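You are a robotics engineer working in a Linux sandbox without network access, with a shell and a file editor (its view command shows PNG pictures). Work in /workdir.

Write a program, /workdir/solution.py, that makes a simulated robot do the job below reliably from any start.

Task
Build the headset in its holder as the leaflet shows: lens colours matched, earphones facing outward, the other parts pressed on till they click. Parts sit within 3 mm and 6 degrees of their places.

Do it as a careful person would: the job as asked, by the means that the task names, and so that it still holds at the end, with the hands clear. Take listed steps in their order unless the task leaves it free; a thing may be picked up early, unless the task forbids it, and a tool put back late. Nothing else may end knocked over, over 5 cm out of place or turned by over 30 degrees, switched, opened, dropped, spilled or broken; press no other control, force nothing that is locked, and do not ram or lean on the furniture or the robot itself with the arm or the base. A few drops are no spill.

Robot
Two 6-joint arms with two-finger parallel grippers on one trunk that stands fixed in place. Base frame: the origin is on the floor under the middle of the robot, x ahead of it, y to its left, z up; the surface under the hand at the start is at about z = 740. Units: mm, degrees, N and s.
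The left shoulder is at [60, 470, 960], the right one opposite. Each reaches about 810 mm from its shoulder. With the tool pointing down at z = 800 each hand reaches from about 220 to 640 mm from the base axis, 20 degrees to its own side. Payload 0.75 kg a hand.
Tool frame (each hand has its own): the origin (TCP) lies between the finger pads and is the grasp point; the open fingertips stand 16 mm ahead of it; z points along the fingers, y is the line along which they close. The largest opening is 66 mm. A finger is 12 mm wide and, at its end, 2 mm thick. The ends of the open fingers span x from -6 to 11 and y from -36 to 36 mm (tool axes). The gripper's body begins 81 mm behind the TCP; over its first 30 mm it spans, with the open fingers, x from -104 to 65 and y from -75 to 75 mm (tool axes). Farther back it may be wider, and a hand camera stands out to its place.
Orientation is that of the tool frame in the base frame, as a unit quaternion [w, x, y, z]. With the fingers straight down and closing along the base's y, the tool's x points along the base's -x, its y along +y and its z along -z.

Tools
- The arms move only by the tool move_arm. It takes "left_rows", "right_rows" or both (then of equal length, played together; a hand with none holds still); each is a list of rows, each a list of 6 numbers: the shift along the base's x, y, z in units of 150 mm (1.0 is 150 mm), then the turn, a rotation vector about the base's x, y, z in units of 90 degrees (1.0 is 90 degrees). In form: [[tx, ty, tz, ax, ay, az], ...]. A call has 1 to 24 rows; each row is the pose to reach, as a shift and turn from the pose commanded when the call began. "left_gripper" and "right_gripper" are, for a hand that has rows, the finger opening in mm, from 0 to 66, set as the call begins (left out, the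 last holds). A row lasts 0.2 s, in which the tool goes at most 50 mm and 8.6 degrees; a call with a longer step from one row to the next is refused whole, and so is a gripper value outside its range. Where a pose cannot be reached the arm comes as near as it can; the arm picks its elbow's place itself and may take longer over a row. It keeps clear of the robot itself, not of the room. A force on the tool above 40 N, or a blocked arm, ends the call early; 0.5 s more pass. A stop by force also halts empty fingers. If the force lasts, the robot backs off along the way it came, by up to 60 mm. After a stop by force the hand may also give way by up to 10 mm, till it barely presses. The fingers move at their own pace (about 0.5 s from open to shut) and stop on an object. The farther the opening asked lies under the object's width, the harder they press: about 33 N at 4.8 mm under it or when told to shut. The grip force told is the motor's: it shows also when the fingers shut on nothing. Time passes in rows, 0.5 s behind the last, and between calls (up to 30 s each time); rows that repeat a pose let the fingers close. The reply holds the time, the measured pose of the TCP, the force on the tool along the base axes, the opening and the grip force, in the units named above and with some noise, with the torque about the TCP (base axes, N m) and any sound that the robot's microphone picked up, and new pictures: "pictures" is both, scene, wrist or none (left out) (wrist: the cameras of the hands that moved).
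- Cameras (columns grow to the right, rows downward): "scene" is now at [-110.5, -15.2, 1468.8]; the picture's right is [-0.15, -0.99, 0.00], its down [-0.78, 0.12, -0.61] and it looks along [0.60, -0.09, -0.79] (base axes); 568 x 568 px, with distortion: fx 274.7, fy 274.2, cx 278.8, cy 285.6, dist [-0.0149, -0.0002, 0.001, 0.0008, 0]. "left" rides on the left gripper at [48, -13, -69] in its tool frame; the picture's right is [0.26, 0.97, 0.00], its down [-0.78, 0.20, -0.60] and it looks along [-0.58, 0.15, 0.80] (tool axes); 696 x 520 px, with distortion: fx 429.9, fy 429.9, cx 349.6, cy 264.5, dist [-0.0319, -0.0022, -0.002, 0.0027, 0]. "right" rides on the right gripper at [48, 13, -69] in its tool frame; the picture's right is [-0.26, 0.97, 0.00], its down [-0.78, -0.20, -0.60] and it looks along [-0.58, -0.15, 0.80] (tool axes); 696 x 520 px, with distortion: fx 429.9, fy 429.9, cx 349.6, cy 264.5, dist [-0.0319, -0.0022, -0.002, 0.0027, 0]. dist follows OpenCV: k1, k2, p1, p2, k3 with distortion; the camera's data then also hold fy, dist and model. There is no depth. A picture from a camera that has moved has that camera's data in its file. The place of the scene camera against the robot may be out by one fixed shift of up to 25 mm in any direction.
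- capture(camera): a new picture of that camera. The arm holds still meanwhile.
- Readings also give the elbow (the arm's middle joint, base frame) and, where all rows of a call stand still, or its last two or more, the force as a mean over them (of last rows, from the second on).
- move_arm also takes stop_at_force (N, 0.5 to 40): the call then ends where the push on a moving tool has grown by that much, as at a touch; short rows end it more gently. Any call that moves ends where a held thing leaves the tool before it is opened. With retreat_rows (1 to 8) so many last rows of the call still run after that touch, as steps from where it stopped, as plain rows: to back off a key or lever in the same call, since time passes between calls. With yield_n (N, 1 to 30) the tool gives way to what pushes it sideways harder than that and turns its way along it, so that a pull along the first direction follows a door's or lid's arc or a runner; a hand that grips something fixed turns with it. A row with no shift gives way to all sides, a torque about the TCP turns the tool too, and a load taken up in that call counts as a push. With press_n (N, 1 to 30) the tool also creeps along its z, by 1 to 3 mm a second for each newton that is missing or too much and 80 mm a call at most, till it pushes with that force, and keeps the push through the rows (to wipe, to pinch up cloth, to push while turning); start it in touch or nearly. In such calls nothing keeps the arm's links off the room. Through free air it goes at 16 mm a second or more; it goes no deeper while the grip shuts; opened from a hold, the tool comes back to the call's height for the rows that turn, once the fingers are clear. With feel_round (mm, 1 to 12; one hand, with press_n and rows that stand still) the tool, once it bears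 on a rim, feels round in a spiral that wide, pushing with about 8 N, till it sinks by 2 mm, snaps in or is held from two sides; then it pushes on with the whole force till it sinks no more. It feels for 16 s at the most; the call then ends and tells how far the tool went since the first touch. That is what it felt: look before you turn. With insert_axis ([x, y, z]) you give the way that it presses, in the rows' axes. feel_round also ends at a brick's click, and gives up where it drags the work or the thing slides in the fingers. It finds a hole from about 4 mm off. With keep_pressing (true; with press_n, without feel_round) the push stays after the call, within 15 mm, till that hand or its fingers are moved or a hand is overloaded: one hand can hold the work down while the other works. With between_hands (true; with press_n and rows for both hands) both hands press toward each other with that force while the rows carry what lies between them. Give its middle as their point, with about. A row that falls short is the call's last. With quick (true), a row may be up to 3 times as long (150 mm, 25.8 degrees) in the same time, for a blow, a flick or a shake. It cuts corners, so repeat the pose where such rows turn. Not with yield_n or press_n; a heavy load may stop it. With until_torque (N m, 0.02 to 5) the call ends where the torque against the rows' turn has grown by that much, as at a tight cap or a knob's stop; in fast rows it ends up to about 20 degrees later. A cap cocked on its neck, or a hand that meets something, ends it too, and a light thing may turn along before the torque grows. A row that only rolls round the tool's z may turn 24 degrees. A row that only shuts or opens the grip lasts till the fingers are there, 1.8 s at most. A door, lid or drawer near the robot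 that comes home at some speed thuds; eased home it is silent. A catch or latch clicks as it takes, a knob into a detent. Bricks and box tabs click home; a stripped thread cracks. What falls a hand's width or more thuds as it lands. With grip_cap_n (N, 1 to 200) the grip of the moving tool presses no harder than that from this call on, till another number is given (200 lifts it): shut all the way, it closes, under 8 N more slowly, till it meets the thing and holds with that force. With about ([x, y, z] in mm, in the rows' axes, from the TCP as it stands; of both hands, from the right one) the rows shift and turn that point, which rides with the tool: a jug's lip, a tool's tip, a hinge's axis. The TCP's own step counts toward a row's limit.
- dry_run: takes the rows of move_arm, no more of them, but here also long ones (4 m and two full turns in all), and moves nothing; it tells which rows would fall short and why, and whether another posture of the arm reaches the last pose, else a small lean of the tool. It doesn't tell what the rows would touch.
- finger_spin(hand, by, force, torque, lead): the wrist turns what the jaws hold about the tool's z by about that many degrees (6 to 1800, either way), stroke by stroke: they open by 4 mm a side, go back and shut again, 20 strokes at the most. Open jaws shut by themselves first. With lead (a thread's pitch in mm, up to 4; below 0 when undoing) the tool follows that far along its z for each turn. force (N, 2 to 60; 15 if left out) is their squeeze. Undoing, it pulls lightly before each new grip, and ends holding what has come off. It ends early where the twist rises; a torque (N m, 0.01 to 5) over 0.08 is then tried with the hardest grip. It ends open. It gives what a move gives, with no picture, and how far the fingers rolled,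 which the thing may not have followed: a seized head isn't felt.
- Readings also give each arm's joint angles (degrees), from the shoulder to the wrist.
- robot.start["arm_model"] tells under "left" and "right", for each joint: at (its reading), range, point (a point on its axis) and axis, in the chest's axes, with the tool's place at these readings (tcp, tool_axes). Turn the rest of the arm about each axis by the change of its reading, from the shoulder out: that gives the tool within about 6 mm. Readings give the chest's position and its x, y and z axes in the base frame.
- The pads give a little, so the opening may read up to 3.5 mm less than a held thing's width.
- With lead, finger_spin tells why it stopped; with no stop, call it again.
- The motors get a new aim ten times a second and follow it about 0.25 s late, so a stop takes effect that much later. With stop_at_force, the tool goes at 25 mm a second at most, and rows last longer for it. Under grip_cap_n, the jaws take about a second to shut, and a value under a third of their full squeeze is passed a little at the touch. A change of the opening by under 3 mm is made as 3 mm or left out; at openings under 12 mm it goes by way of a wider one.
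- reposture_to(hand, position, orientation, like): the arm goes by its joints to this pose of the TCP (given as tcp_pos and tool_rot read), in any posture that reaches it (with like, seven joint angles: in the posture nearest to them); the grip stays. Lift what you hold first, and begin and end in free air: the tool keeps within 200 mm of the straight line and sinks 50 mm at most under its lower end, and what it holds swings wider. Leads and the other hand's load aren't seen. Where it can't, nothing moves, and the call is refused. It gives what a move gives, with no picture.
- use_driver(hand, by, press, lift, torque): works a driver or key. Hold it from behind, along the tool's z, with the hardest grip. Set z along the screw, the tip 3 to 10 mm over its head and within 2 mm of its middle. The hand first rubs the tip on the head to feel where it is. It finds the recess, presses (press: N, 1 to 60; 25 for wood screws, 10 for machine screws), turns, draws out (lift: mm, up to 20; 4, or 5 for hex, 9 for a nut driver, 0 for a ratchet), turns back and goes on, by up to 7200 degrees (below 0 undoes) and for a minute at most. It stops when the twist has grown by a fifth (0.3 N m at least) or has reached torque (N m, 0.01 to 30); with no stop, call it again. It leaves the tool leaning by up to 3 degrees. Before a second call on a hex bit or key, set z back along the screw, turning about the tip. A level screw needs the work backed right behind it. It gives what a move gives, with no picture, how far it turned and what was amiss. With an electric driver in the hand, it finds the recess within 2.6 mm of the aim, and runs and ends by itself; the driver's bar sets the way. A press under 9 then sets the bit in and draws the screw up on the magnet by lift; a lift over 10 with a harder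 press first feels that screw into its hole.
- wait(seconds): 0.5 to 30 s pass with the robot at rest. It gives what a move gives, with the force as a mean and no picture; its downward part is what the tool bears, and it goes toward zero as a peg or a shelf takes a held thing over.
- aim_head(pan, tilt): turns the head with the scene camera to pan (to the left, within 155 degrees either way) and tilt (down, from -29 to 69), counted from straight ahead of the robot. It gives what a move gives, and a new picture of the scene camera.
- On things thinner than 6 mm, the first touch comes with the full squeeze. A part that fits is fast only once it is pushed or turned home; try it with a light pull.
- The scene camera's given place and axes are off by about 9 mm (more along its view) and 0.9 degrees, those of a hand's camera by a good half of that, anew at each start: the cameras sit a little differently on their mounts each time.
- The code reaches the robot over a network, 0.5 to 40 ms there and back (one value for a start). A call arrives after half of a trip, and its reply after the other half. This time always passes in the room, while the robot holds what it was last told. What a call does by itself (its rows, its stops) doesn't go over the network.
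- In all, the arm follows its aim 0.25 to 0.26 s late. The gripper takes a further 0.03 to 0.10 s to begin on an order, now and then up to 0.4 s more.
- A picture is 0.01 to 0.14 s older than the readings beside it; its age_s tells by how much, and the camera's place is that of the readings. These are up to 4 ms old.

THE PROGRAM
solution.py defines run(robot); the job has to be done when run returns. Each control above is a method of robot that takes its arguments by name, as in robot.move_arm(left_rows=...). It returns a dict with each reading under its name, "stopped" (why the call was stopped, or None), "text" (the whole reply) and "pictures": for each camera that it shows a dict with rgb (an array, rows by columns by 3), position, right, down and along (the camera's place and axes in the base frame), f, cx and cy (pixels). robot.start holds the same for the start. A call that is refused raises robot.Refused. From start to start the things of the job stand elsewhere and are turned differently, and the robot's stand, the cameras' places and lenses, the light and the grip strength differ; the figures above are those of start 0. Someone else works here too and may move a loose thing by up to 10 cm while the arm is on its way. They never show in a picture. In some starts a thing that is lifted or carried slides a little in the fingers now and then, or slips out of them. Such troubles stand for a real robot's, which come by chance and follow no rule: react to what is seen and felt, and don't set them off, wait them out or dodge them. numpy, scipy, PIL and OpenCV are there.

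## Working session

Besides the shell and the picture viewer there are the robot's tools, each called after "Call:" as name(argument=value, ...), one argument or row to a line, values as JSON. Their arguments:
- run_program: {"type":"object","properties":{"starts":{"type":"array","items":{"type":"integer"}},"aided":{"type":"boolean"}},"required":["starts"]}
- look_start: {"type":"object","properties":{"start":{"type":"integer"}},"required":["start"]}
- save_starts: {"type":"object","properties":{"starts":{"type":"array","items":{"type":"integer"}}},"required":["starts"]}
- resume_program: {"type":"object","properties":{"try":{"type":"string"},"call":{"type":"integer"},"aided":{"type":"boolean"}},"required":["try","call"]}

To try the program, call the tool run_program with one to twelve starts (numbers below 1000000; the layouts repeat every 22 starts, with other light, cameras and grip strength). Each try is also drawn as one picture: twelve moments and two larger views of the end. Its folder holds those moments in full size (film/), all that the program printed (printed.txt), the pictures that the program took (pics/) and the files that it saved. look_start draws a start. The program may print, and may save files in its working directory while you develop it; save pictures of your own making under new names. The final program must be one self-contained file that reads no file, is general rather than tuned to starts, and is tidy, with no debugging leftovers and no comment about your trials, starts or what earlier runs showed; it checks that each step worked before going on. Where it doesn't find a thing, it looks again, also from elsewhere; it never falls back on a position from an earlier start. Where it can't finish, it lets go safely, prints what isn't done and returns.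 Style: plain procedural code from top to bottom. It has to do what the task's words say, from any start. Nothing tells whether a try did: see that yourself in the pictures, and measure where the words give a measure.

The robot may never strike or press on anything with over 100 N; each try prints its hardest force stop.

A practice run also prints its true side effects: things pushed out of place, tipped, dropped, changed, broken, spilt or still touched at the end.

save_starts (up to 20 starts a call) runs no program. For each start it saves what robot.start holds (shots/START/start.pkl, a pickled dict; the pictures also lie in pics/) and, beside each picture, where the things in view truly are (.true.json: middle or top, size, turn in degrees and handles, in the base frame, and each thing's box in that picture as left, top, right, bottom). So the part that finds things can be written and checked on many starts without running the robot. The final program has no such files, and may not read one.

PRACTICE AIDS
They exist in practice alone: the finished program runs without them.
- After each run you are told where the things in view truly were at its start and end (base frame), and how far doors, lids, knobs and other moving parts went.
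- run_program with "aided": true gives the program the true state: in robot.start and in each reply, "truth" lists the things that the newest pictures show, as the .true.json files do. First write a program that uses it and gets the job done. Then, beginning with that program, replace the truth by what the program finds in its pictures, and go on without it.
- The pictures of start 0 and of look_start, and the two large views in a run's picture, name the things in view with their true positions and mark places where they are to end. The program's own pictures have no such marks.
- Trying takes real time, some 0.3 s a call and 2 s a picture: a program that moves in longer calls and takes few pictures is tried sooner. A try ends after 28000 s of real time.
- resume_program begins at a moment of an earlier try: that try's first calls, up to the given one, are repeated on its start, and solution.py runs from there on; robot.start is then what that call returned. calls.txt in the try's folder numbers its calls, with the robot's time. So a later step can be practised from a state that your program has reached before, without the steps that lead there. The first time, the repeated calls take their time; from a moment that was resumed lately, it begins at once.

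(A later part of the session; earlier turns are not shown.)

```bash
cd /workdir; cat src/6plan.py src/7move.py
```

```text
# ---------------------------------------------------------------- room to move

ROOMY = 12.0
ROBOT_PLATE = shape((DARK, box(-200, 185, -620, 620, 600, 840)))
LOWEST = np.array([-100, -60, 29, -165, 14, -168])
HIGHEST = np.array([100, 68, 165, 165, 121, 168])
EASE, AT_LIMIT = np.array([10, 8, 42, 40, 18, 15]), np.array([1, 1, 2.5, 1, 1.5, 1])


def other(hand):
    return HANDS[1 - HANDS.index(hand)]


def held_by(hand):
    return next((name for name in PARTS if BELIEF["parent"].get(name) == hand), None)


def shut_hand():
    """Points on the shut hand: x, y, z, the room that each needs, and to which side it moves as the fingers open."""
    points = []
    for back in (0, 3, 7, 12, 18, 25, 33, 43, 54, 65, 78):
        low, high = max(-0.5 - 0.353 * back, -23), 9.5 + 0.205 * back + 7 * (back > 50)
        for y in {0.095 * back + 0.9, min(0.9 + 0.425 * back, 18.3 + 0.095 * back)}:
            points += [(x, side * y, 15.4 - back, 0.05 * back, side) for x in np.linspace(low, high, 3 + back // 18) for side in (1, -1)]
    points += [(x, y, z, 12, 0) for x in (-16, 3, 22) for y in np.linspace(-69, 69, 9) for z in (-86, -105)]
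    points += [(x, y, z, 17, 0) for x, z in ((54, -76), (45, -100), (-40, -112), (-65, -118), (-93, -107), (-95, -122)) for y in (-13, 13)]
    return np.array(points + [(0, 0, z, 42, 0) for z in (-135, -165, -200)])


SHUT_HAND = shut_hand()


def hand_points(width):
    return SHUT_HAND[:, :4] + np.multiply.outer(np.minimum(width, 66) / 2, np.outer(SHUT_HAND[:, 4], [0, 1, 0, 0]))


def skin(model, radius):
    """Points along a model's edges, with the room that they need."""
    points = np.vstack([np.linspace(a, b, 2 + int(norm(b - a) / 10)) for a, b, _, _ in model["edges"]])
    points = points[np.unique((points / 6).round(), axis=0, return_index=True)[1]]
    return np.c_[points, np.full(len(points), radius)]


def placed(T, points):
    """Points with radii, brought to many poses."""
    moved = points[..., :3] @ np.swapaxes(T[..., :3, :3], -1, -2) + T[..., None, :3, 3]
    return np.concatenate([moved, np.broadcast_to(points[..., 3:], moved.shape[:-1] + (1,))], -1)


def arm_points(hand, T, points):
    """The given points of the hand at many tool poses, and points along the forearm."""
    q = np.radians(angles_for(hand, pose(-SHOULDER[hand]) @ T) * MIRROR[hand] + [0, ELBOW_BEND, 0, 0, 0, 0])
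    swing, upper = q[..., 0], q[..., 1]
    elbow = SHOULDER[hand] + UPPER_ARM * np.stack([np.cos(swing) * np.sin(upper), np.sin(swing) * np.sin(upper), np.cos(upper)], -1)
    forearm = np.linspace(T[..., :3, 3] - HAND_LENGTH * T[..., :3, 2], elbow, 7, axis=-2)
    return np.concatenate([placed(T, points), np.concatenate([forearm, np.full(forearm.shape[:-1] + (1,), 42)], -1)], -2)


def clearance(points, solids, floor=TABLE):
    """The least gap that each set of points leaves to the table and to some models; no more than ROOMY."""
    flat = points.reshape(-1, 4)
    gap = np.minimum(flat[:, 2] - floor - flat[:, 3], ROOMY)
    low, high = (flat[:, :3] - flat[:, 3:] - ROOMY).T.copy(), (flat[:, :3] + flat[:, 3:] + ROOMY).T.copy()
    for model, T in solids:
        corners = apply(T, model["points"])
        near = np.flatnonzero(low[2] < corners[:, 2].max())
        for axis in (0, 1):
            near = near[(low[axis, near] < corners[:, axis].max()) & (high[axis, near] > corners[:, axis].min())]
        local = np.c_[apply(inv(T), flat[near, :3]), np.ones(len(near))]
        for solid in model["solids"] if len(near) else ():
            distance = (solid["planes"] @ local.T).max(0)
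            if solid["hole"] is not None:
                distance = np.maximum(distance, -(solid["hole"] @ local.T).max(0))
            gap[near] = np.minimum(gap[near], distance - flat[near, 3])
    return gap.reshape(points.shape[:-1]).min(-1)


def obstacles(*but):
    return [(MODELS[name], where(name)) for name in known() if name not in but] + [(ROBOT_PLATE, np.eye(4))]


def strain(hand, T):
    """How awkward some tool poses are for an arm; infinite where it can't take them."""
    q = reading_for(hand, T)
    margin = np.minimum(q - LOWEST, HIGHEST - q)
    return np.where((margin > 0).all(-1), np.maximum(1 - margin / EASE, 0) ** 2 @ AT_LIMIT, np.inf)


def nearest_reading(hand, T):
    """Joint angles for a tool pose; beyond the arm's limits, the fingertips keep their place and the tool leans."""
    q, weights = reading_for(hand, T), np.array([1, 1, 1, 0.3, 0.3, 0.3])
    free = (LOWEST - 2 < q) & (q < HIGHEST)
    for _ in range(0 if free.all() else 8):
        q = np.clip(q, LOWEST - 2, HIGHEST)
        slopes = joint_slopes(hand, q, apply(links(hand, q)[6], PAD))[:, free] * weights[:, None]
        q[free] += np.clip(np.linalg.lstsq(slopes, between(tool_at(hand, q) @ pose(PAD), T @ pose(PAD)) * weights, rcond=0.01)[0], -8, 8)
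    return np.clip(q, LOWEST - 2, HIGHEST)


# ---------------------------------------------------------------- where to look from

SIGHT = pose(rot=turn("x", 9)[:3, :3])
VIEWS = np.array([turn("z", around) @ turn("y", 180 - slant) @ turn("z", roll)
                  for around in range(0, 360, 15) for slant in range(8, 90, 9) for roll in range(0, 360, 20)])


def viewpoint(hand, point, distance, slant, unlike=()):
    """A tool pose from which the hand's camera sees a point: about so far from straight down, and not along the directions in unlike."""
    ahead = VIEWS[:, :3, 2]
    T = pose(point) @ VIEWS @ pose(-distance * Z) @ inv(SIGHT) @ inv(BELIEF["pose"][hand + " camera"])
    cost = strain(hand, T) + ((np.degrees(np.arccos(-ahead[:, 2])) - slant) / 20) ** 2 + norm(reading_for(hand, T) - ARM[hand]["q"]) / 120
    cost += sum(3 * np.maximum(np.abs(ahead @ direction) - 0.3, 0) ** 2 / 0.49 for direction in unlike)
    order = np.argsort(cost)[:np.isfinite(cost).sum()]
    solids = obstacles(held_by(hand)) + arm_solids(other(hand))
    for chosen in np.split(order, range(150, len(order), 150))[:6] if len(order) else ():
        free = clearance(arm_points(hand, T[chosen], hand_points(66) + [0, 0, 0, 22]), solids) > 5
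        line = point - ahead[chosen, None] * np.linspace(30, distance, 20)[:, None]
        blocked = clearance(np.concatenate([line, np.full(line.shape[:2] + (1,), 0.0)], -1), solids) < 8
        if free.any():
            return T[chosen[free][np.argmin((cost[chosen] + 4 * blocked)[free])]]
    return None


# ---------------------------------------------------------------- how to take a part and where to bring it

OPEN_TO_TAKE, OPEN_TO_LEAVE, HOVER = 14.0, 8.0, 55.0


def backed_off(tools, distance):
    return tools @ pose(-distance * Z)


def ease(hand, name, poses, rise):
    """How awkward each grasp of a part is in some poses that differ only in place and heading, leaving other things aside."""
    part = PARTS[name]
    points = placed(poses[0] @ part["grasps"], hand_points(part["widths"]))
    able = (points[..., 2] - points[..., 3]).min(1) > TABLE - 1
    tools = poses[:, None] @ part["grasps"][able]
    cost = np.full((len(poses), len(able)), np.inf)
    lean = np.degrees(np.arccos(np.clip(-tools[..., 2, 2], -1, 1)))
    nearby = np.maximum(strain(hand, pose(rise * Z) @ tools), strain(hand, backed_off(tools, HOVER / 2)))
    cost[:, able] = np.maximum(strain(hand, tools), nearby / 2) + np.minimum((lean / 50) ** 2, 2)
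    return cost + part["costs"] / 2


def room(hand, name, T, solids, rise=HOVER, opening=OPEN_TO_TAKE):
    """The cost of each grasp of a part in one pose, with what little room some solids leave."""
    part = PARTS[name]
    cost = ease(hand, name, T[None], rise)[0]
    tight = np.zeros(len(cost))
    for back, wider in ((0, opening), (0, 0), (15, opening), (35, opening), (HOVER, opening)):
        able = np.flatnonzero(np.isfinite(cost + tight))
        points = arm_points(hand, backed_off(T @ part["grasps"][able], back), hand_points(part["widths"][able] + wider))
        gap = clearance(points, solids, TABLE - 3)
        if wider:
            gap = np.minimum(gap, clearance(points, [(MODELS[name], T)], 0) + 3)
        tight[able] = np.maximum(tight[able], np.where(gap > 1.5, (np.maximum(7 - gap, 0) / 3.5) ** 2, np.inf))
    return cost + tight


def obstacles_by_then(name, *but):
    """What will be in the way when it is a part's turn."""
    earlier = list(PARTS)[:list(PARTS).index(name)]
    return obstacles(name, *earlier, *but) + [(MODELS[built], where("body") @ PARTS[built]["goal"]) for built in earlier]


def on_table(places, margin):
    """Whether places lie amid where the parts lay at first, or no more than some margin outside."""
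    return (places[..., :2] @ BARE["planes"][:, :2].T + BARE["planes"][:, 2]).max(-1) < margin


def free_poses(name, rest, solids):
    """Poses on the bare table, amid where the parts lay, in which a part may be set down; and how crowded it is there."""
    places = np.stack(np.meshgrid(np.arange(290, 640, 30), np.arange(-420, 400, 30), [TABLE]), -1).reshape(-1, 3)
    places = places[on_table(places, 0)]
    rest = pose(-middle(name, rest) * [1, 1, 0]) @ rest
    yaws = [0] if PARTS[name]["round"] and abs(rest[2, 2]) > 0.99 else range(0, 360, 15)
    poses = np.array([pose(place) for place in places])[:, None] @ np.array([turn("z", yaw) @ rest for yaw in yaws])
    outline_points = placed(poses, np.c_[MODELS[name]["points"][::1 + len(MODELS[name]["points"]) // 40]].dot(np.eye(3, 4)))
    free = clearance(outline_points, solids, 0) > 11
    crowded = sum(clearance(np.c_[places + 8 * Z, np.full(len(places), radius)][:, None], solids, 0) < 0 for radius in (30, 50, 75))
    return poses[free], np.broadcast_to(0.4 * crowded[:, None], free.shape)[free]


def next_move(name, early=False):
    """The first move of the easiest way to bring a part to its place, if need be with stops on the table (early: with one at least).
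    Gives the way's cost, the hand, the grasp's index, and the frame and pose to leave the part in."""
    part, twins = PARTS[name], PARTS[name]["twins"]
    now, then = obstacles(name), obstacles_by_then(name)
    takes = np.array([room(hand, name, where(name), now) for hand in HANDS])
    for hand, index in (entry[1:] for entry in TRIED if entry[0] == name):
        takes[HANDS.index(hand)] += 1.5 * (np.abs(part["grasps"] - part["grasps"][index]).max((1, 2)) < 2)
    fits = 1.5 * np.array([room(hand, name, where("body") @ part["goal"], then, part["depth"] + 25, OPEN_TO_LEAVE) for hand in HANDS])
    poses, risks, costs = [part["goal"][None]], [[0]], [fits[None]]
    for rest, risk in part["rests"] if early or (takes + fits[:, twins].min(1)).min() > EASY else ():
        some, crowded = free_poses(name, rest, now + then) if np.isfinite(risk) else ((), ())
        if len(some):
            poses.append(some)
            risks.append(risk + crowded)
            costs.append(np.stack([ease(hand, name, some, HOVER) for hand in HANDS], 1))
    poses, risks, costs = np.concatenate(poses), np.concatenate(risks), np.concatenate(costs).astype(np.float32)
    checked = {0}
    while True:
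        onward = np.r_[0, np.full(len(poses) - 1, np.inf)].astype(np.float32)
        for _ in range(3):
            holding = (costs + onward[:, None, None]).min(0)[:, twins].min(1)
            onward[1:] = risks[1:] + (costs[1:] + holding).min((1, 2))
        way, taking = [], takes
        while len(way) < 5 and (not way or way[-1][-1]):
            leaving = costs + np.r_[np.inf if early and not way else 0, onward[1:]].astype(np.float32)[:, None, None]
            total = taking[:, None] + leaving.min(0)[:, twins]
            h, k, index = np.unravel_index(total.argmin(), total.shape)
            way.append((total.min(), h, k, index, leaving[:, h, twins[k, index]].argmin()))
            taking = costs[way[-1][-1]]
        cost, h, k, index, stop = way[0]
        unchecked = {move[-1] for move in way} - checked
        if not unchecked or not np.isfinite(cost):
            return cost, HANDS[h], index, None if stop else "body", poses[stop] @ turn("z", 360 * k / len(twins))
        for stop in unchecked:
            costs[stop] = [room(hand, name, poses[stop], now + then) for hand in HANDS]
            alike = norm(poses[:, :3, 3] - poses[stop, :3, 3]) < 10
            risks[alike] += 0.2 * (np.arange(len(poses)) != stop)[alike]
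        checked |= unchecked


EASY = 6.0
BARE, TRIED = {}, []
# ---------------------------------------------------------------- moving and looking

FRICTION = np.array([0.3, 0.6, 0.35, 0.2, 0.15, 0.4])
SOFTNESS = np.array([0.65, 0.2, 0.2, 1.3, 0.75, 1.3])
LEARNING = np.array([0.4, 0.5, 0.4, 0.25, 0.25, 0.25])
PARKED = np.array([-5, -15, 100, 0, 90, 0.0])
HEARD = {"clicks": 0, "pops": 0}


class Trouble(Exception):
    """A step went wrong, in a way after which another try makes sense."""


def listen(reply):
    """Counts the parts that have clicked home and not popped out again."""
    sounds = reply.get("heard") or ""
    HEARD["pops"] += sounds.count("pop")
    HEARD["clicks"] += sounds.count("snap") - sounds.count("pop")
    return reply


def clicked(name):
    return name in CLICKING[:max(HEARD["clicks"], 0)]


def take_in(reply):
    """Notes the readings of a reply."""
    listen(reply)
    for hand in HANDS:
        q = told_angles(reply, hand)
        travel = norm(between(read_pose(hand, q), read_pose(hand, ARM[hand]["q"])) * [1, 1, 1, 3, 3, 3])
        ARM[hand].update(q=q, width=reply[f"{hand}_gripper_width"], force=np.array(reply[f"{hand}_ft_force"]))
        if travel > 0.5:
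            moved_by(hand, travel)
    return reply


def play(robot, hand, commands, width=None, **options):
    """Sends joint commands to an arm, one a row."""
    for first in range(0, len(commands), 24):
        aims = [read_pose(hand, q) for q in commands[first:first + 24]]
        rows = [(between(ARM[hand]["aim"], aim) / [150, 150, 150, 90, 90, 90]).tolist() for aim in aims]
        grip = {} if width is None else {f"{hand}_gripper": float(width)}
        reply = take_in(robot.move_arm(**{f"{hand}_rows": rows}, **grip, **options))
        ARM[hand].update(aim=aims[-1], push=0.0)
        if reply["stopped"] or "short by" in reply["text"]:
            ARM[hand]["aim"] = told_pose(reply, hand)
            raise Trouble(f"the {hand} arm stopped: {reply['stopped'] or 'out of reach'}")
    return reply


def commanded(hand):
    return angles_for(hand, pose(-SHOULDER[hand]) @ ARM[hand]["aim"])


def command_for(hand, q, heading):
    """The joint command that makes an arm come to rest at some angles, when its joints get there in certain directions."""
    return q - sag(hand, q) + ARM[hand]["bias"] + FRICTION * np.clip(heading / 0.12, -1, 1)


def steps_along(hand, stations, shift=46.0, angle=8.0):
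    """Joint angles on straight lines between some stations, close enough for one row each."""
    steps = []
    for a, b in zip(stations, stations[1:]):
        fine = [read_pose(hand, q) for q in np.linspace(a, b, 9)]
        longest = max(max(norm(d[:3]) / shift, norm(d[3:]) / angle) for d in map(between, fine, fine[1:]))
        steps += list(np.linspace(a, b, 1 + int(np.ceil(8 * longest)))[1:])
    return steps


def travel(robot, hand, goal, width=None):
    """Brings an arm to some joint angles, by way of a raised shoulder where things are in the way."""
    start, held = ARM[hand]["q"], held_by(hand)
    points = hand_points(round(max(ARM[hand]["width"], width or 0)))
    if held:
        points = np.vstack([points, placed(BELIEF["pose"][held], skin(PARTS[held]["model"], 3))])
    solids, ways = obstacles(held) + arm_solids(other(hand)), []
    for lifts in sorted(itertools.product((0, 10, 22, 40), repeat=2), key=sum):
        stations = [start, *(q - lift * np.eye(6)[1] for q, lift in zip((start, goal), lifts) if lift), goal]
        T = np.array([tool_at(hand, q) for q in [start] + steps_along(hand, stations, 14, 5)])
        from_ends = np.minimum(norm(T[:, :3, 3] - T[0, :3, 3]), norm(T[:, :3, 3] - T[-1, :3, 3]))
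        swept = arm_points(hand, T, points)
        swept[..., 3] += np.minimum(from_ends / 4, 20)[:, None]
        gaps = clearance(swept, solids)
        ways.append((gaps.min() - min(gaps[0], gaps[-1], 5), stations))
        if ways[-1][0] >= -0.5:
            break
    gap, stations = max(ways, key=lambda way: way[0])
    if gap < -18:
        raise Trouble(f"the {hand} arm has no free way")
    ARM[hand]["bias"] *= np.exp(-norm(goal - start) / 60)
    commands = steps_along(hand, [commanded(hand)] + [command_for(hand, b, b - a) for a, b in zip(stations, stations[1:])])
    play(robot, hand, commands + commands[-1:] or [commanded(hand)], width)


def glide(robot, hand, T, pace=15.0, width=None, free=True):
    """Moves a hand in a straight line; in free air, learns from how far it ends off."""
    start = where(hand)
    way = between(start, T)
    count = 1 + int(max(norm(way[:3]) / pace, norm(way[3:]) / 6))
    path = [nearest_reading(hand, nudged(start, way * k / count)) for k in range(count + 1)]
    commands = [command_for(hand, b, (b - a) * count) for a, b in zip(path, path[1:])]
    reply = play(robot, hand, steps_along(hand, [commanded(hand)] + commands + commands[-1:]) + commands[-1:], width)
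    if free:
        ARM[hand]["bias"] += LEARNING * np.clip(path[-1] - ARM[hand]["q"], -1, 1)
    return reply


def bear(robot, hand, tools, forces, point):
    """Leads a hand through some poses, one a row, while a point that rides with it pushes with some forces."""
    path, commands = [nearest_reading(hand, tool) for tool in tools], []
    for before, q, force in zip([ARM[hand]["q"], *path], path, forces):
        slopes = joint_slopes(hand, q, apply(links(hand, q)[6], point))
        sinking = np.linalg.solve(slopes, np.r_[0, 0, -1, 0, 0, 0])
        commands.append(command_for(hand, q, 4 * (q - before) + sinking) + SOFTNESS * np.degrees(slopes[:3].T @ force) / 1000)
    play(robot, hand, steps_along(hand, [commanded(hand)] + commands) + commands[-1:])
    ARM[hand]["push"] = -forces[-1][2]


def settle(robot, hand, T, tolerance, tries=4):
    """Glides to a pose, and tries again until the fingertips are near enough."""
    for _ in range(tries):
        glide(robot, hand, T)
        if norm(apply(where(hand), PAD) - apply(T, PAD)) < tolerance:
            break


def park(robot, hand):
    if norm(ARM[hand]["q"] - PARKED) > 5:
        travel(robot, hand, PARKED)


def grip(robot, hand, width, **options):
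    return play(robot, hand, [commanded(hand)], width, **options)


def snap(robot, hand):
    return prepare(listen(robot.capture(camera=hand))["pictures"][hand])


def in_sight():
    return [name for name in known() if name != "leaflet"]


def look(robot, hand):
    """Takes a picture with a hand's camera and takes in what it shows; gives the view and how well each thing in it fits."""
    view = snap(robot, hand)
    return view, observe(view, hand + " camera", in_sight())


def turn_to(robot, hand, point, distance, slant, unlike=()):
    """Moves a hand so that its camera sees a point; tells whether it could."""
    T = viewpoint(hand, np.array(point, float), distance, slant, unlike)
    if T is not None:
        travel(robot, hand, nearest_reading(hand, T))
    return T is not None
```

```bash
cd /workdir; cat src/80survey.py src/81take.py src/90fit.py
```

```text
# ---------------------------------------------------------------- getting to know the place


def find_body(robot):
    """Finds the body, its holder, the strap arms in their stand and the leaflet in a picture from the head."""
    camera = "scene camera"
    for pan, tilt in ((0, 45), (-15, 38), (15, 52)):
        view = prepare(take_in(robot.aim_head(pan=pan, tilt=tilt))["pictures"]["scene"])
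        believe(camera, None, view["told"], [15, 15, 15, 1, 1, 1])
        survey_picture(view, camera)
        score, T = identify(view, camera, "body", guesses(view, camera, "body", [np.eye(4)]))
        if score > 0.4:
            lay("body", camera, T)
            believe("holder", "body", np.eye(4), [0.7, 0.7, 0.3, 0.2, 0.2, 0.4])
            for name, x in (("left strap arm", -80), ("right strap arm", -20)):
                believe(name, "holder", pose([x, -178, 4]), [0.3, 0.3, 0.2, 1, 1.5, 1.5])
            observe(view, camera, ["body", "holder"])
            find_leaflet(view, camera)
            return
    raise Trouble("the headset's body isn't to be seen")


def calibrate(robot, hand):
    """Learns how a hand's camera sits from pictures of the fingers, and the arm's errors from pictures of the body."""
    side, seen, used = 1 - 2 * HANDS.index(hand), 0, []
    for x, y in ((330, 150), (380, 250), (300, 60)):
        if seen < 3 and turn_to(robot, hand, [x, where("body")[1, 3] + side * y, TABLE], 330, 10):
            for width in (20, 44, 66):
                grip(robot, hand, width)
                seen += observe(snap(robot, hand), hand + " camera", [hand]).get(hand, 0) > 0.5
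    for distance, slant in ((330, 30), (230, 20), (230, 50)):
        if turn_to(robot, hand, where("body")[:3, 3] + 40 * Z, distance, slant, used):
            spot_parts(look(robot, hand)[0], hand + " camera", PARTS, 0.55)
            used.append(where(hand + " camera")[:3, 2])


def sweep(robot, hand, names, enough, slant, any_way_up=False):
    """Looks over a hand's side of the table for the parts that are missing."""
    side = 1 - 2 * HANDS.index(hand)
    for x, y in ((340, 90), (340, 320), (600, 320), (620, 90)):
        if not set(names) <= set(known()) and turn_to(robot, hand, [x, where("body")[1, 3] - 60 + side * y, TABLE], 340, slant):
            spot_parts(look(robot, hand)[0], hand + " camera", names, enough, any_way_up)


def survey(robot):
    for hand in HANDS:
        raised = ARM[hand]["q"] - [0, 12, 0, 0, 0, 0]
        play(robot, hand, steps_along(hand, [commanded(hand), raised, PARKED]))
    find_body(robot)
    for hand in HANDS:
        calibrate(robot, hand)
        sweep(robot, hand, PARTS, 0.52, 25)
        park(robot, hand)
    BARE["planes"] = ConvexHull([where(name)[:2, 3] for name in known() if name != "leaflet"]).equations


def find_again(robot, name):
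    """Looks for a part where it is believed to be, round there from several sides, and then all over the table."""
    last = middle(name, where(name)) if name in known() else apply(where("body"), [120, 0, 10])
    if name in known() and BELIEF["parent"][name] in HANDS:
        last[2] = TABLE
        forget(name)
    for hand in sorted(HANDS, key=lambda hand: norm(last - SHOULDER[hand])):
        used = []
        park(robot, other(hand))
        for slant in (15, 45, 30):
            if not turn_to(robot, hand, last, 270, slant, used):
                continue
            used.append(where(hand + " camera")[:3, 2])
            if name in known():
                doubt(name, [1.5] * 3 + [2] * 3 if BELIEF["parent"][name] else [4, 4, 0, 0, 0, 0 if PARTS[name]["round"] else 6])
            view, fits = look(robot, hand)
            if fits.get(name, 0) > 0.5:
                return
            if name in fits and fits[name] < FITS and BELIEF["parent"][name] is None:
                forget(name)
            if name not in known():
                spot_parts(view, hand + " camera", [name], 0.48, True)
                if name in known():
                    return
        if name in known():
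            attach(name, None, [0] * 6)
    forget(name)
    for slant, hand in itertools.product((15, 45), HANDS):
        if name not in known():
            park(robot, other(hand))
            sweep(robot, hand, [name], 0.45, slant, True)
    if name not in known():
        raise Trouble(f"the {name} isn't to be seen")
# ---------------------------------------------------------------- taking and leaving parts

SLIP = np.array([0.6, 0.2, 0.6, 0.7, 2.0, 0.7])
TAKEN_FROM = {}


def check_grip(robot, name, hand):
    """Looks how a held part sits in the fingers, allowing for a slip; tells how well it fits the picture."""
    if ARM[hand]["width"] < 2:
        raise Trouble(f"the {name} has slipped out of the fingers")
    if name == "face cushion":
        squash = np.diag([1, min(1, (ARM[hand]["width"] + 1) / 12), 1, 1])
        MODELS[name] = cushion_model(inv(BELIEF["pose"][name]) @ squash @ BELIEF["pose"][name])
    view, before, tried = snap(robot, hand), copy.deepcopy(BELIEF), []
    for slip in (0.5, 4):
        BELIEF.update(copy.deepcopy(before))
        doubt(name, slip * SLIP, PAD)
        tried.append((observe(view, hand + " camera", in_sight()).get(name, 0), copy.deepcopy(BELIEF)))
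        if tried[0][0] > 0.55:
            break
    fit, belief = tried[-1] if tried[-1][0] > max(1.3 * tried[0][0], FITS) else tried[0]
    BELIEF.update(belief)
    return fit


def take(robot, name, hand, index):
    """Takes a part in one of its grasps and lifts it."""
    grasp, width = PARTS[name]["grasps"][index], PARTS[name]["widths"][index]
    TRIED.append((name, hand, index))
    park(robot, other(hand))
    travel(robot, hand, nearest_reading(hand, backed_off(where(name) @ grasp, HOVER)), min(width + OPEN_TO_TAKE, 66))
    doubt(name, [1, 1, 0, 0, 0, 0])
    if look(robot, hand)[1].get(name, 0) < 0.35:
        raise Trouble(f"the {name} isn't where it was")
    glide(robot, hand, backed_off(where(name) @ grasp, 22))
    look(robot, hand)
    glide(robot, hand, backed_off(where(name) @ grasp, 7))
    settle(robot, hand, where(name) @ grasp, 1.0)
    grip(robot, hand, 0)
    if abs(ARM[hand]["width"] - width + 1.5) > 3.5:
        raise Trouble(f"the fingers missed the {name}")
    TAKEN_FROM[name] = BELIEF["parent"][name], BELIEF["pose"][name]
    off = between(pose(PAD), relative(name, hand)[0] @ grasp @ pose(PAD)) * [1, 0, 1, 0, 1, 0]
    believe(name, hand, nudged(pose(PAD), off) @ inv(grasp @ pose(PAD)), [0] * 6)
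    doubt(name, 1.5 * SLIP, PAD)
    glide(robot, hand, pose(40 * Z) @ where(hand), free=False)
    if check_grip(robot, name, hand) < 0.35:
        raise Trouble(f"the {name} doesn't sit right in the fingers")


def tool_for(name, parent, T, height=0.0):
    """The pose of the hand that holds a part, for the part to be some way above a pose in some frame."""
    return where(parent) @ pose(height * Z) @ T @ inv(BELIEF["pose"][name])


def let_go(robot, name, hand, parent):
    """Opens the fingers and draws the hand back."""
    grip(robot, hand, min(ARM[hand]["width"] + OPEN_TO_LEAVE + 2, 66))
    attach(name, parent, [0.7, 0.7, 0.7, 1.5, 1.5, 1.5])
    MODELS[name] = PARTS[name]["model"]
    glide(robot, hand, backed_off(where(hand), HOVER), free=False)


def set_down(robot, name, hand, T):
    """Sets a held part on the table."""
    travel(robot, hand, nearest_reading(hand, tool_for(name, None, T, 35)))
    check_grip(robot, name, hand)
    settle(robot, hand, tool_for(name, None, T, 5), 1.5, 2)
    glide(robot, hand, tool_for(name, None, T, -1), 3, free=False)
    let_go(robot, name, hand, None)
    lay(name, hand + " camera", pose([*where(name)[:2, 3] - T[:2, 3], 0]) @ T)
    if look(robot, hand)[1].get(name, 0) < FITS:
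        find_again(robot, name)
# ---------------------------------------------------------------- fitting a part
# The joints are too soft to aim a part into a socket with half a millimetre of play. So the part is leant, set on the rim
# beside its place, slid along until its low side is caught, and only then set straight and pressed home.

ASIDE = 2.5
GENTLE = {"arm": (4, 1.5), "earphone": (4, 2), "band": (5, 2), "dial": (5, 2)}
FIRMEST = 33.0


def leant(name, way):
    """The lean (rotation vector, degrees) with which a part is slid in some direction, and how much that raises it."""
    mouth = PARTS[name]["mouth"]
    if PARTS[name]["round"]:
        slope, raised = way * np.clip(2.0 / mouth, -0.19, 0.19), 0.0
    else:
        slope = np.sign(way) * np.clip(1.3 / mouth, -0.11, 0.11) * [1, name != "head band"]
        raised = np.ptp(np.abs(slope * mouth))
    return np.degrees([-slope[1], slope[0], 0]), raised


def off_place(T, shift, lean):
    return nudged(T, np.r_[shift, lean])


def ways_to_slide(name, hand, T):
    """Level directions in which to slide a part into its place, the best first."""
    outward = (where("body") @ T)[:2, 3] - SHOULDER[hand][:2]
    outward /= norm(outward)
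    if PARTS[name]["round"]:
        ways = np.array([apply(turn("z", a), [*outward, 0])[:2] for a in (0, 180, 40, -40, 140, -140)])
    else:
        ways = np.array([(1, 1), (1, -1), (-1, 1), (-1, -1)], float)
    tools = np.array([tool_for(name, "body", off_place(T, [*(-ASIDE * way), PARTS[name]["depth"]], leant(name, way)[0])) for way in ways])
    gaps = clearance(arm_points(hand, tools, hand_points(ARM[hand]["width"])), obstacles(name))
    along = ways @ outward / norm(ways)
    return ways[np.argsort(strain(hand, tools) + (np.maximum(4 - gaps, 0) / 2) ** 2 + 2 * (1 - np.abs(along)) - 0.2 * along)]


def off_by(name, T):
    return between(T, relative(name, "body")[0])


def catch(robot, name, hand, T, way):
    """Sets a held part on the rim of its place, slides it in and sets it straight."""
    depth, (lean, raised), (down, across) = PARTS[name]["depth"], leant(name, way), GENTLE.get(name.split()[-1], (6, 4))
    start = np.r_[-ASIDE * way, depth + raised]
    glide(robot, hand, tool_for(name, "body", off_place(T, start + 7 * Z, lean)))
    look(robot, hand)
    settle(robot, hand, tool_for(name, "body", off_place(T, start + 3 * Z, lean)), 1.5, 2)
    sunk, loaded, slid, straight = (np.interp(range(1, 21), span, [0, 1]) for span in ((0, 3), (3, 6), (6, 13), (13, 20)))
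    tools = [tool_for(name, "body", off_place(T, np.r_[way * (s * (ASIDE + 1) - ASIDE), start[2] + 3 - 3.5 * d - r * raised], lean * (1 - r)))
             for d, s, r in zip(sunk, slid, straight)]
    forces = [np.r_[across * s * way / norm(way), -down * n] for n, s in zip(loaded, slid)]
    for phase in (slice(0, 6), slice(6, 13), slice(13, 20)):
        bear(robot, hand, tools[phase], forces[phase], BELIEF["pose"][name][:3, 3])
    check_grip(robot, name, hand)


def sink(robot, hand, tool, point, drop, force, rock=0.0):
    """Leads a hand down toward a pose, while a point that rides with it rocks a little and pushes on a part with some force.
    The arm learns from how far to the side it ends."""
    pivot, count = pose(apply(tool, point)), 6 + int(abs(drop) / 5)
    height = apply(where(hand), point)[2] - pivot[2, 3]
    tools = [off_place(pivot, (height - drop * t) * Z, rock * np.sin(np.pi * t) * np.r_[np.cos(7 * t), np.sin(7 * t), 0]) @ inv(pivot) @ tool
             for t in np.linspace(0, 1, count + 1)[1:]]
    bear(robot, hand, tools, -np.outer(np.interp(range(count), [-1, 3], [ARM[hand]["push"], force]), Z), point)
    aside = (apply(tool, PAD) - apply(where(hand), PAD)) * [1, 1, 0]
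    aside *= np.clip(norm(aside) - 1, 0, 2) / (norm(aside) + 1e-6)
    ARM[hand]["bias"] += np.linalg.solve(joint_slopes(hand, ARM[hand]["q"]), np.r_[aside, 0, 0, 0])


def lower(robot, name, hand, T, drop, force):
    rock = min(1.0, 25 / np.abs(PARTS[name]["mouth"]).max())
    sink(robot, hand, tool_for(name, "body", T), BELIEF["pose"][name][:3, 3], drop, force, rock)


def ease_off(robot, hand, point):
    """Lets a push fade, without lifting or rocking what it bears on."""
    bear(robot, hand, [where(hand)] * 6, -np.outer(np.linspace(ARM[hand]["push"], 6, 7)[1:], Z), point)


def press_held(robot, name, hand, T):
    """Presses a held part ever harder until it clicks, as long as it goes in at all."""
    for force in (12, 18, 24, 29, 34, 38, 42, 46, 50):
        if clicked(name) or norm(ARM[hand]["force"]) > FIRMEST or force > 15 and off_by(name, T)[2] > PARTS[name]["depth"] - 1:
            break
        lower(robot, name, hand, T, 1, force)
    ease_off(robot, hand, BELIEF["pose"][name][:3, 3])


def fingertip(tool):
    """The lowest point of the shut fingers' end, in the tool's frame."""
    return np.array([4.5, 0, 15.4]) + np.multiply.outer(np.clip(-tool[..., 2, 0] / 0.03, -5, 5), X)


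def poking(hand, point):
    """The cost of the easiest tool pose in which a hand, leaning to its own side, has its fingertips on a point; and that pose."""
    tools = pose(point) @ VIEWS
    tools[:, :3, 3] -= np.einsum("nij,nj->ni", tools[:, :3, :3], fingertip(tools))
    cost = np.maximum(strain(hand, tools), strain(hand, pose(25 * Z) @ tools)) + (np.degrees(np.arccos(-tools[:, 2, 2])) / 40) ** 2
    cost += 6 * np.maximum(0.35 + np.sign(SHOULDER[hand][1]) * tools[:, 1, 2], 0)
    order = np.argsort(cost)[:300]
    points = arm_points(hand, pose(6 * Z) @ tools[order], hand_points(0))
    gap = np.minimum(clearance(points, obstacles()), clearance(points + [0, 0, 0, 25], arm_solids(other(hand))))
    cost = cost[order] + np.where(gap > 2, np.maximum(5 - gap, 0), np.inf)
    return cost.min(), tools[order[cost.argmin()]]


def press_with_fingertips(robot, name):
    """Presses a part that sits in its place until there is a click: with one hand, or a wide one with both, one at either end."""
    clicks = HEARD["clicks"]
    points = sorted(apply(where(name), PARTS[name]["press"]), key=lambda point: -point[1])
    hands, tools = HANDS if len(points) > 1 else [min(HANDS, key=lambda hand: poking(hand, points[0])[0])], {}
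    park(robot, other(hands[0]))
    for hand, point in zip(hands, points):
        cost, tool = poking(hand, point)
        if not np.isfinite(cost):
            continue
        tools[hand] = inv(where(name)) @ tool
        travel(robot, hand, nearest_reading(hand, pose(25 * Z) @ tool), 0)
        look(robot, hand)
        settle(robot, hand, pose(4 * Z) @ where(name) @ tools[hand], 1.5, 3)
        sink(robot, hand, where(name) @ tools[hand], fingertip(tool), 4, 5)
    for force, hand in itertools.product((10, 15, 20, 25, 30, 34, 38, 42, 46), tools):
        if HEARD["clicks"] <= clicks and norm(ARM[hand]["force"]) < FIRMEST:
            sink(robot, hand, where(name) @ tools[hand], fingertip(where(hand)), 1, force)
    for hand in tools:
        ease_off(robot, hand, fingertip(where(hand)))
    for hand in tools:
        glide(robot, hand, pose(30 * Z) @ where(hand), free=False)


def insert(robot, name, hand, T):
    """Brings a held part into a place on the body or in the stand, with a light push."""
    depth = PARTS[name]["depth"]
    travel(robot, hand, nearest_reading(hand, tool_for(name, "body", T, depth + 25)))
    check_grip(robot, name, hand)
    for way in ways_to_slide(name, hand, T)[[0, 1, 0, 2]]:
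        if not np.isfinite(strain(hand, tool_for(name, "body", T, depth))):
            break
        catch(robot, name, hand, T, way)
        lower(robot, name, hand, T, max(off_by(name, T)[2] - depth + 2, 2), 7)
        if depth > 10 and off_by(name, T)[2] < depth - 2:
            lower(robot, name, hand, T, off_by(name, T)[2] - 3, 4)
        if T[2, 3] > 40 and len(PARTS[name]["press"]) == 1:
            press_held(robot, name, hand, T)
        else:
            lower(robot, name, hand, T, 2, 6)
        check_grip(robot, name, hand)
        if clicked(name) or off_by(name, T)[2] < 3.5:
            return
        glide(robot, hand, tool_for(name, "body", T, depth + 10), free=False)
        check_grip(robot, name, hand)
    raise Trouble(f"the {name} doesn't go in")


def fit(robot, name, hand, T):
    """Leaves a held part in its place."""
    insert(robot, name, hand, T)
    let_go(robot, name, hand, "body")
    believe(name, "body", T, [0.4, 0.4, 0.7, 0.7, 0.7, 0.7])
    if look(robot, hand)[1].get(name, 0) < FITS and not clicked(name):
        find_again(robot, name)


def put_back(robot, name, hand):
    """Leaves a held part where it was taken from."""
    parent, T = TAKEN_FROM[name]
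    if parent == "holder":
        slot = pose([min((-80, -20), key=lambda x: abs(x - T[0, 3])), -178, 4])
        insert(robot, name, hand, slot)
        let_go(robot, name, hand, "holder")
        believe(name, "holder", slot, [0.3, 0.3, 0.2, 1, 3, 1.5])
    else:
        set_down(robot, name, hand, where(parent) @ T)
```

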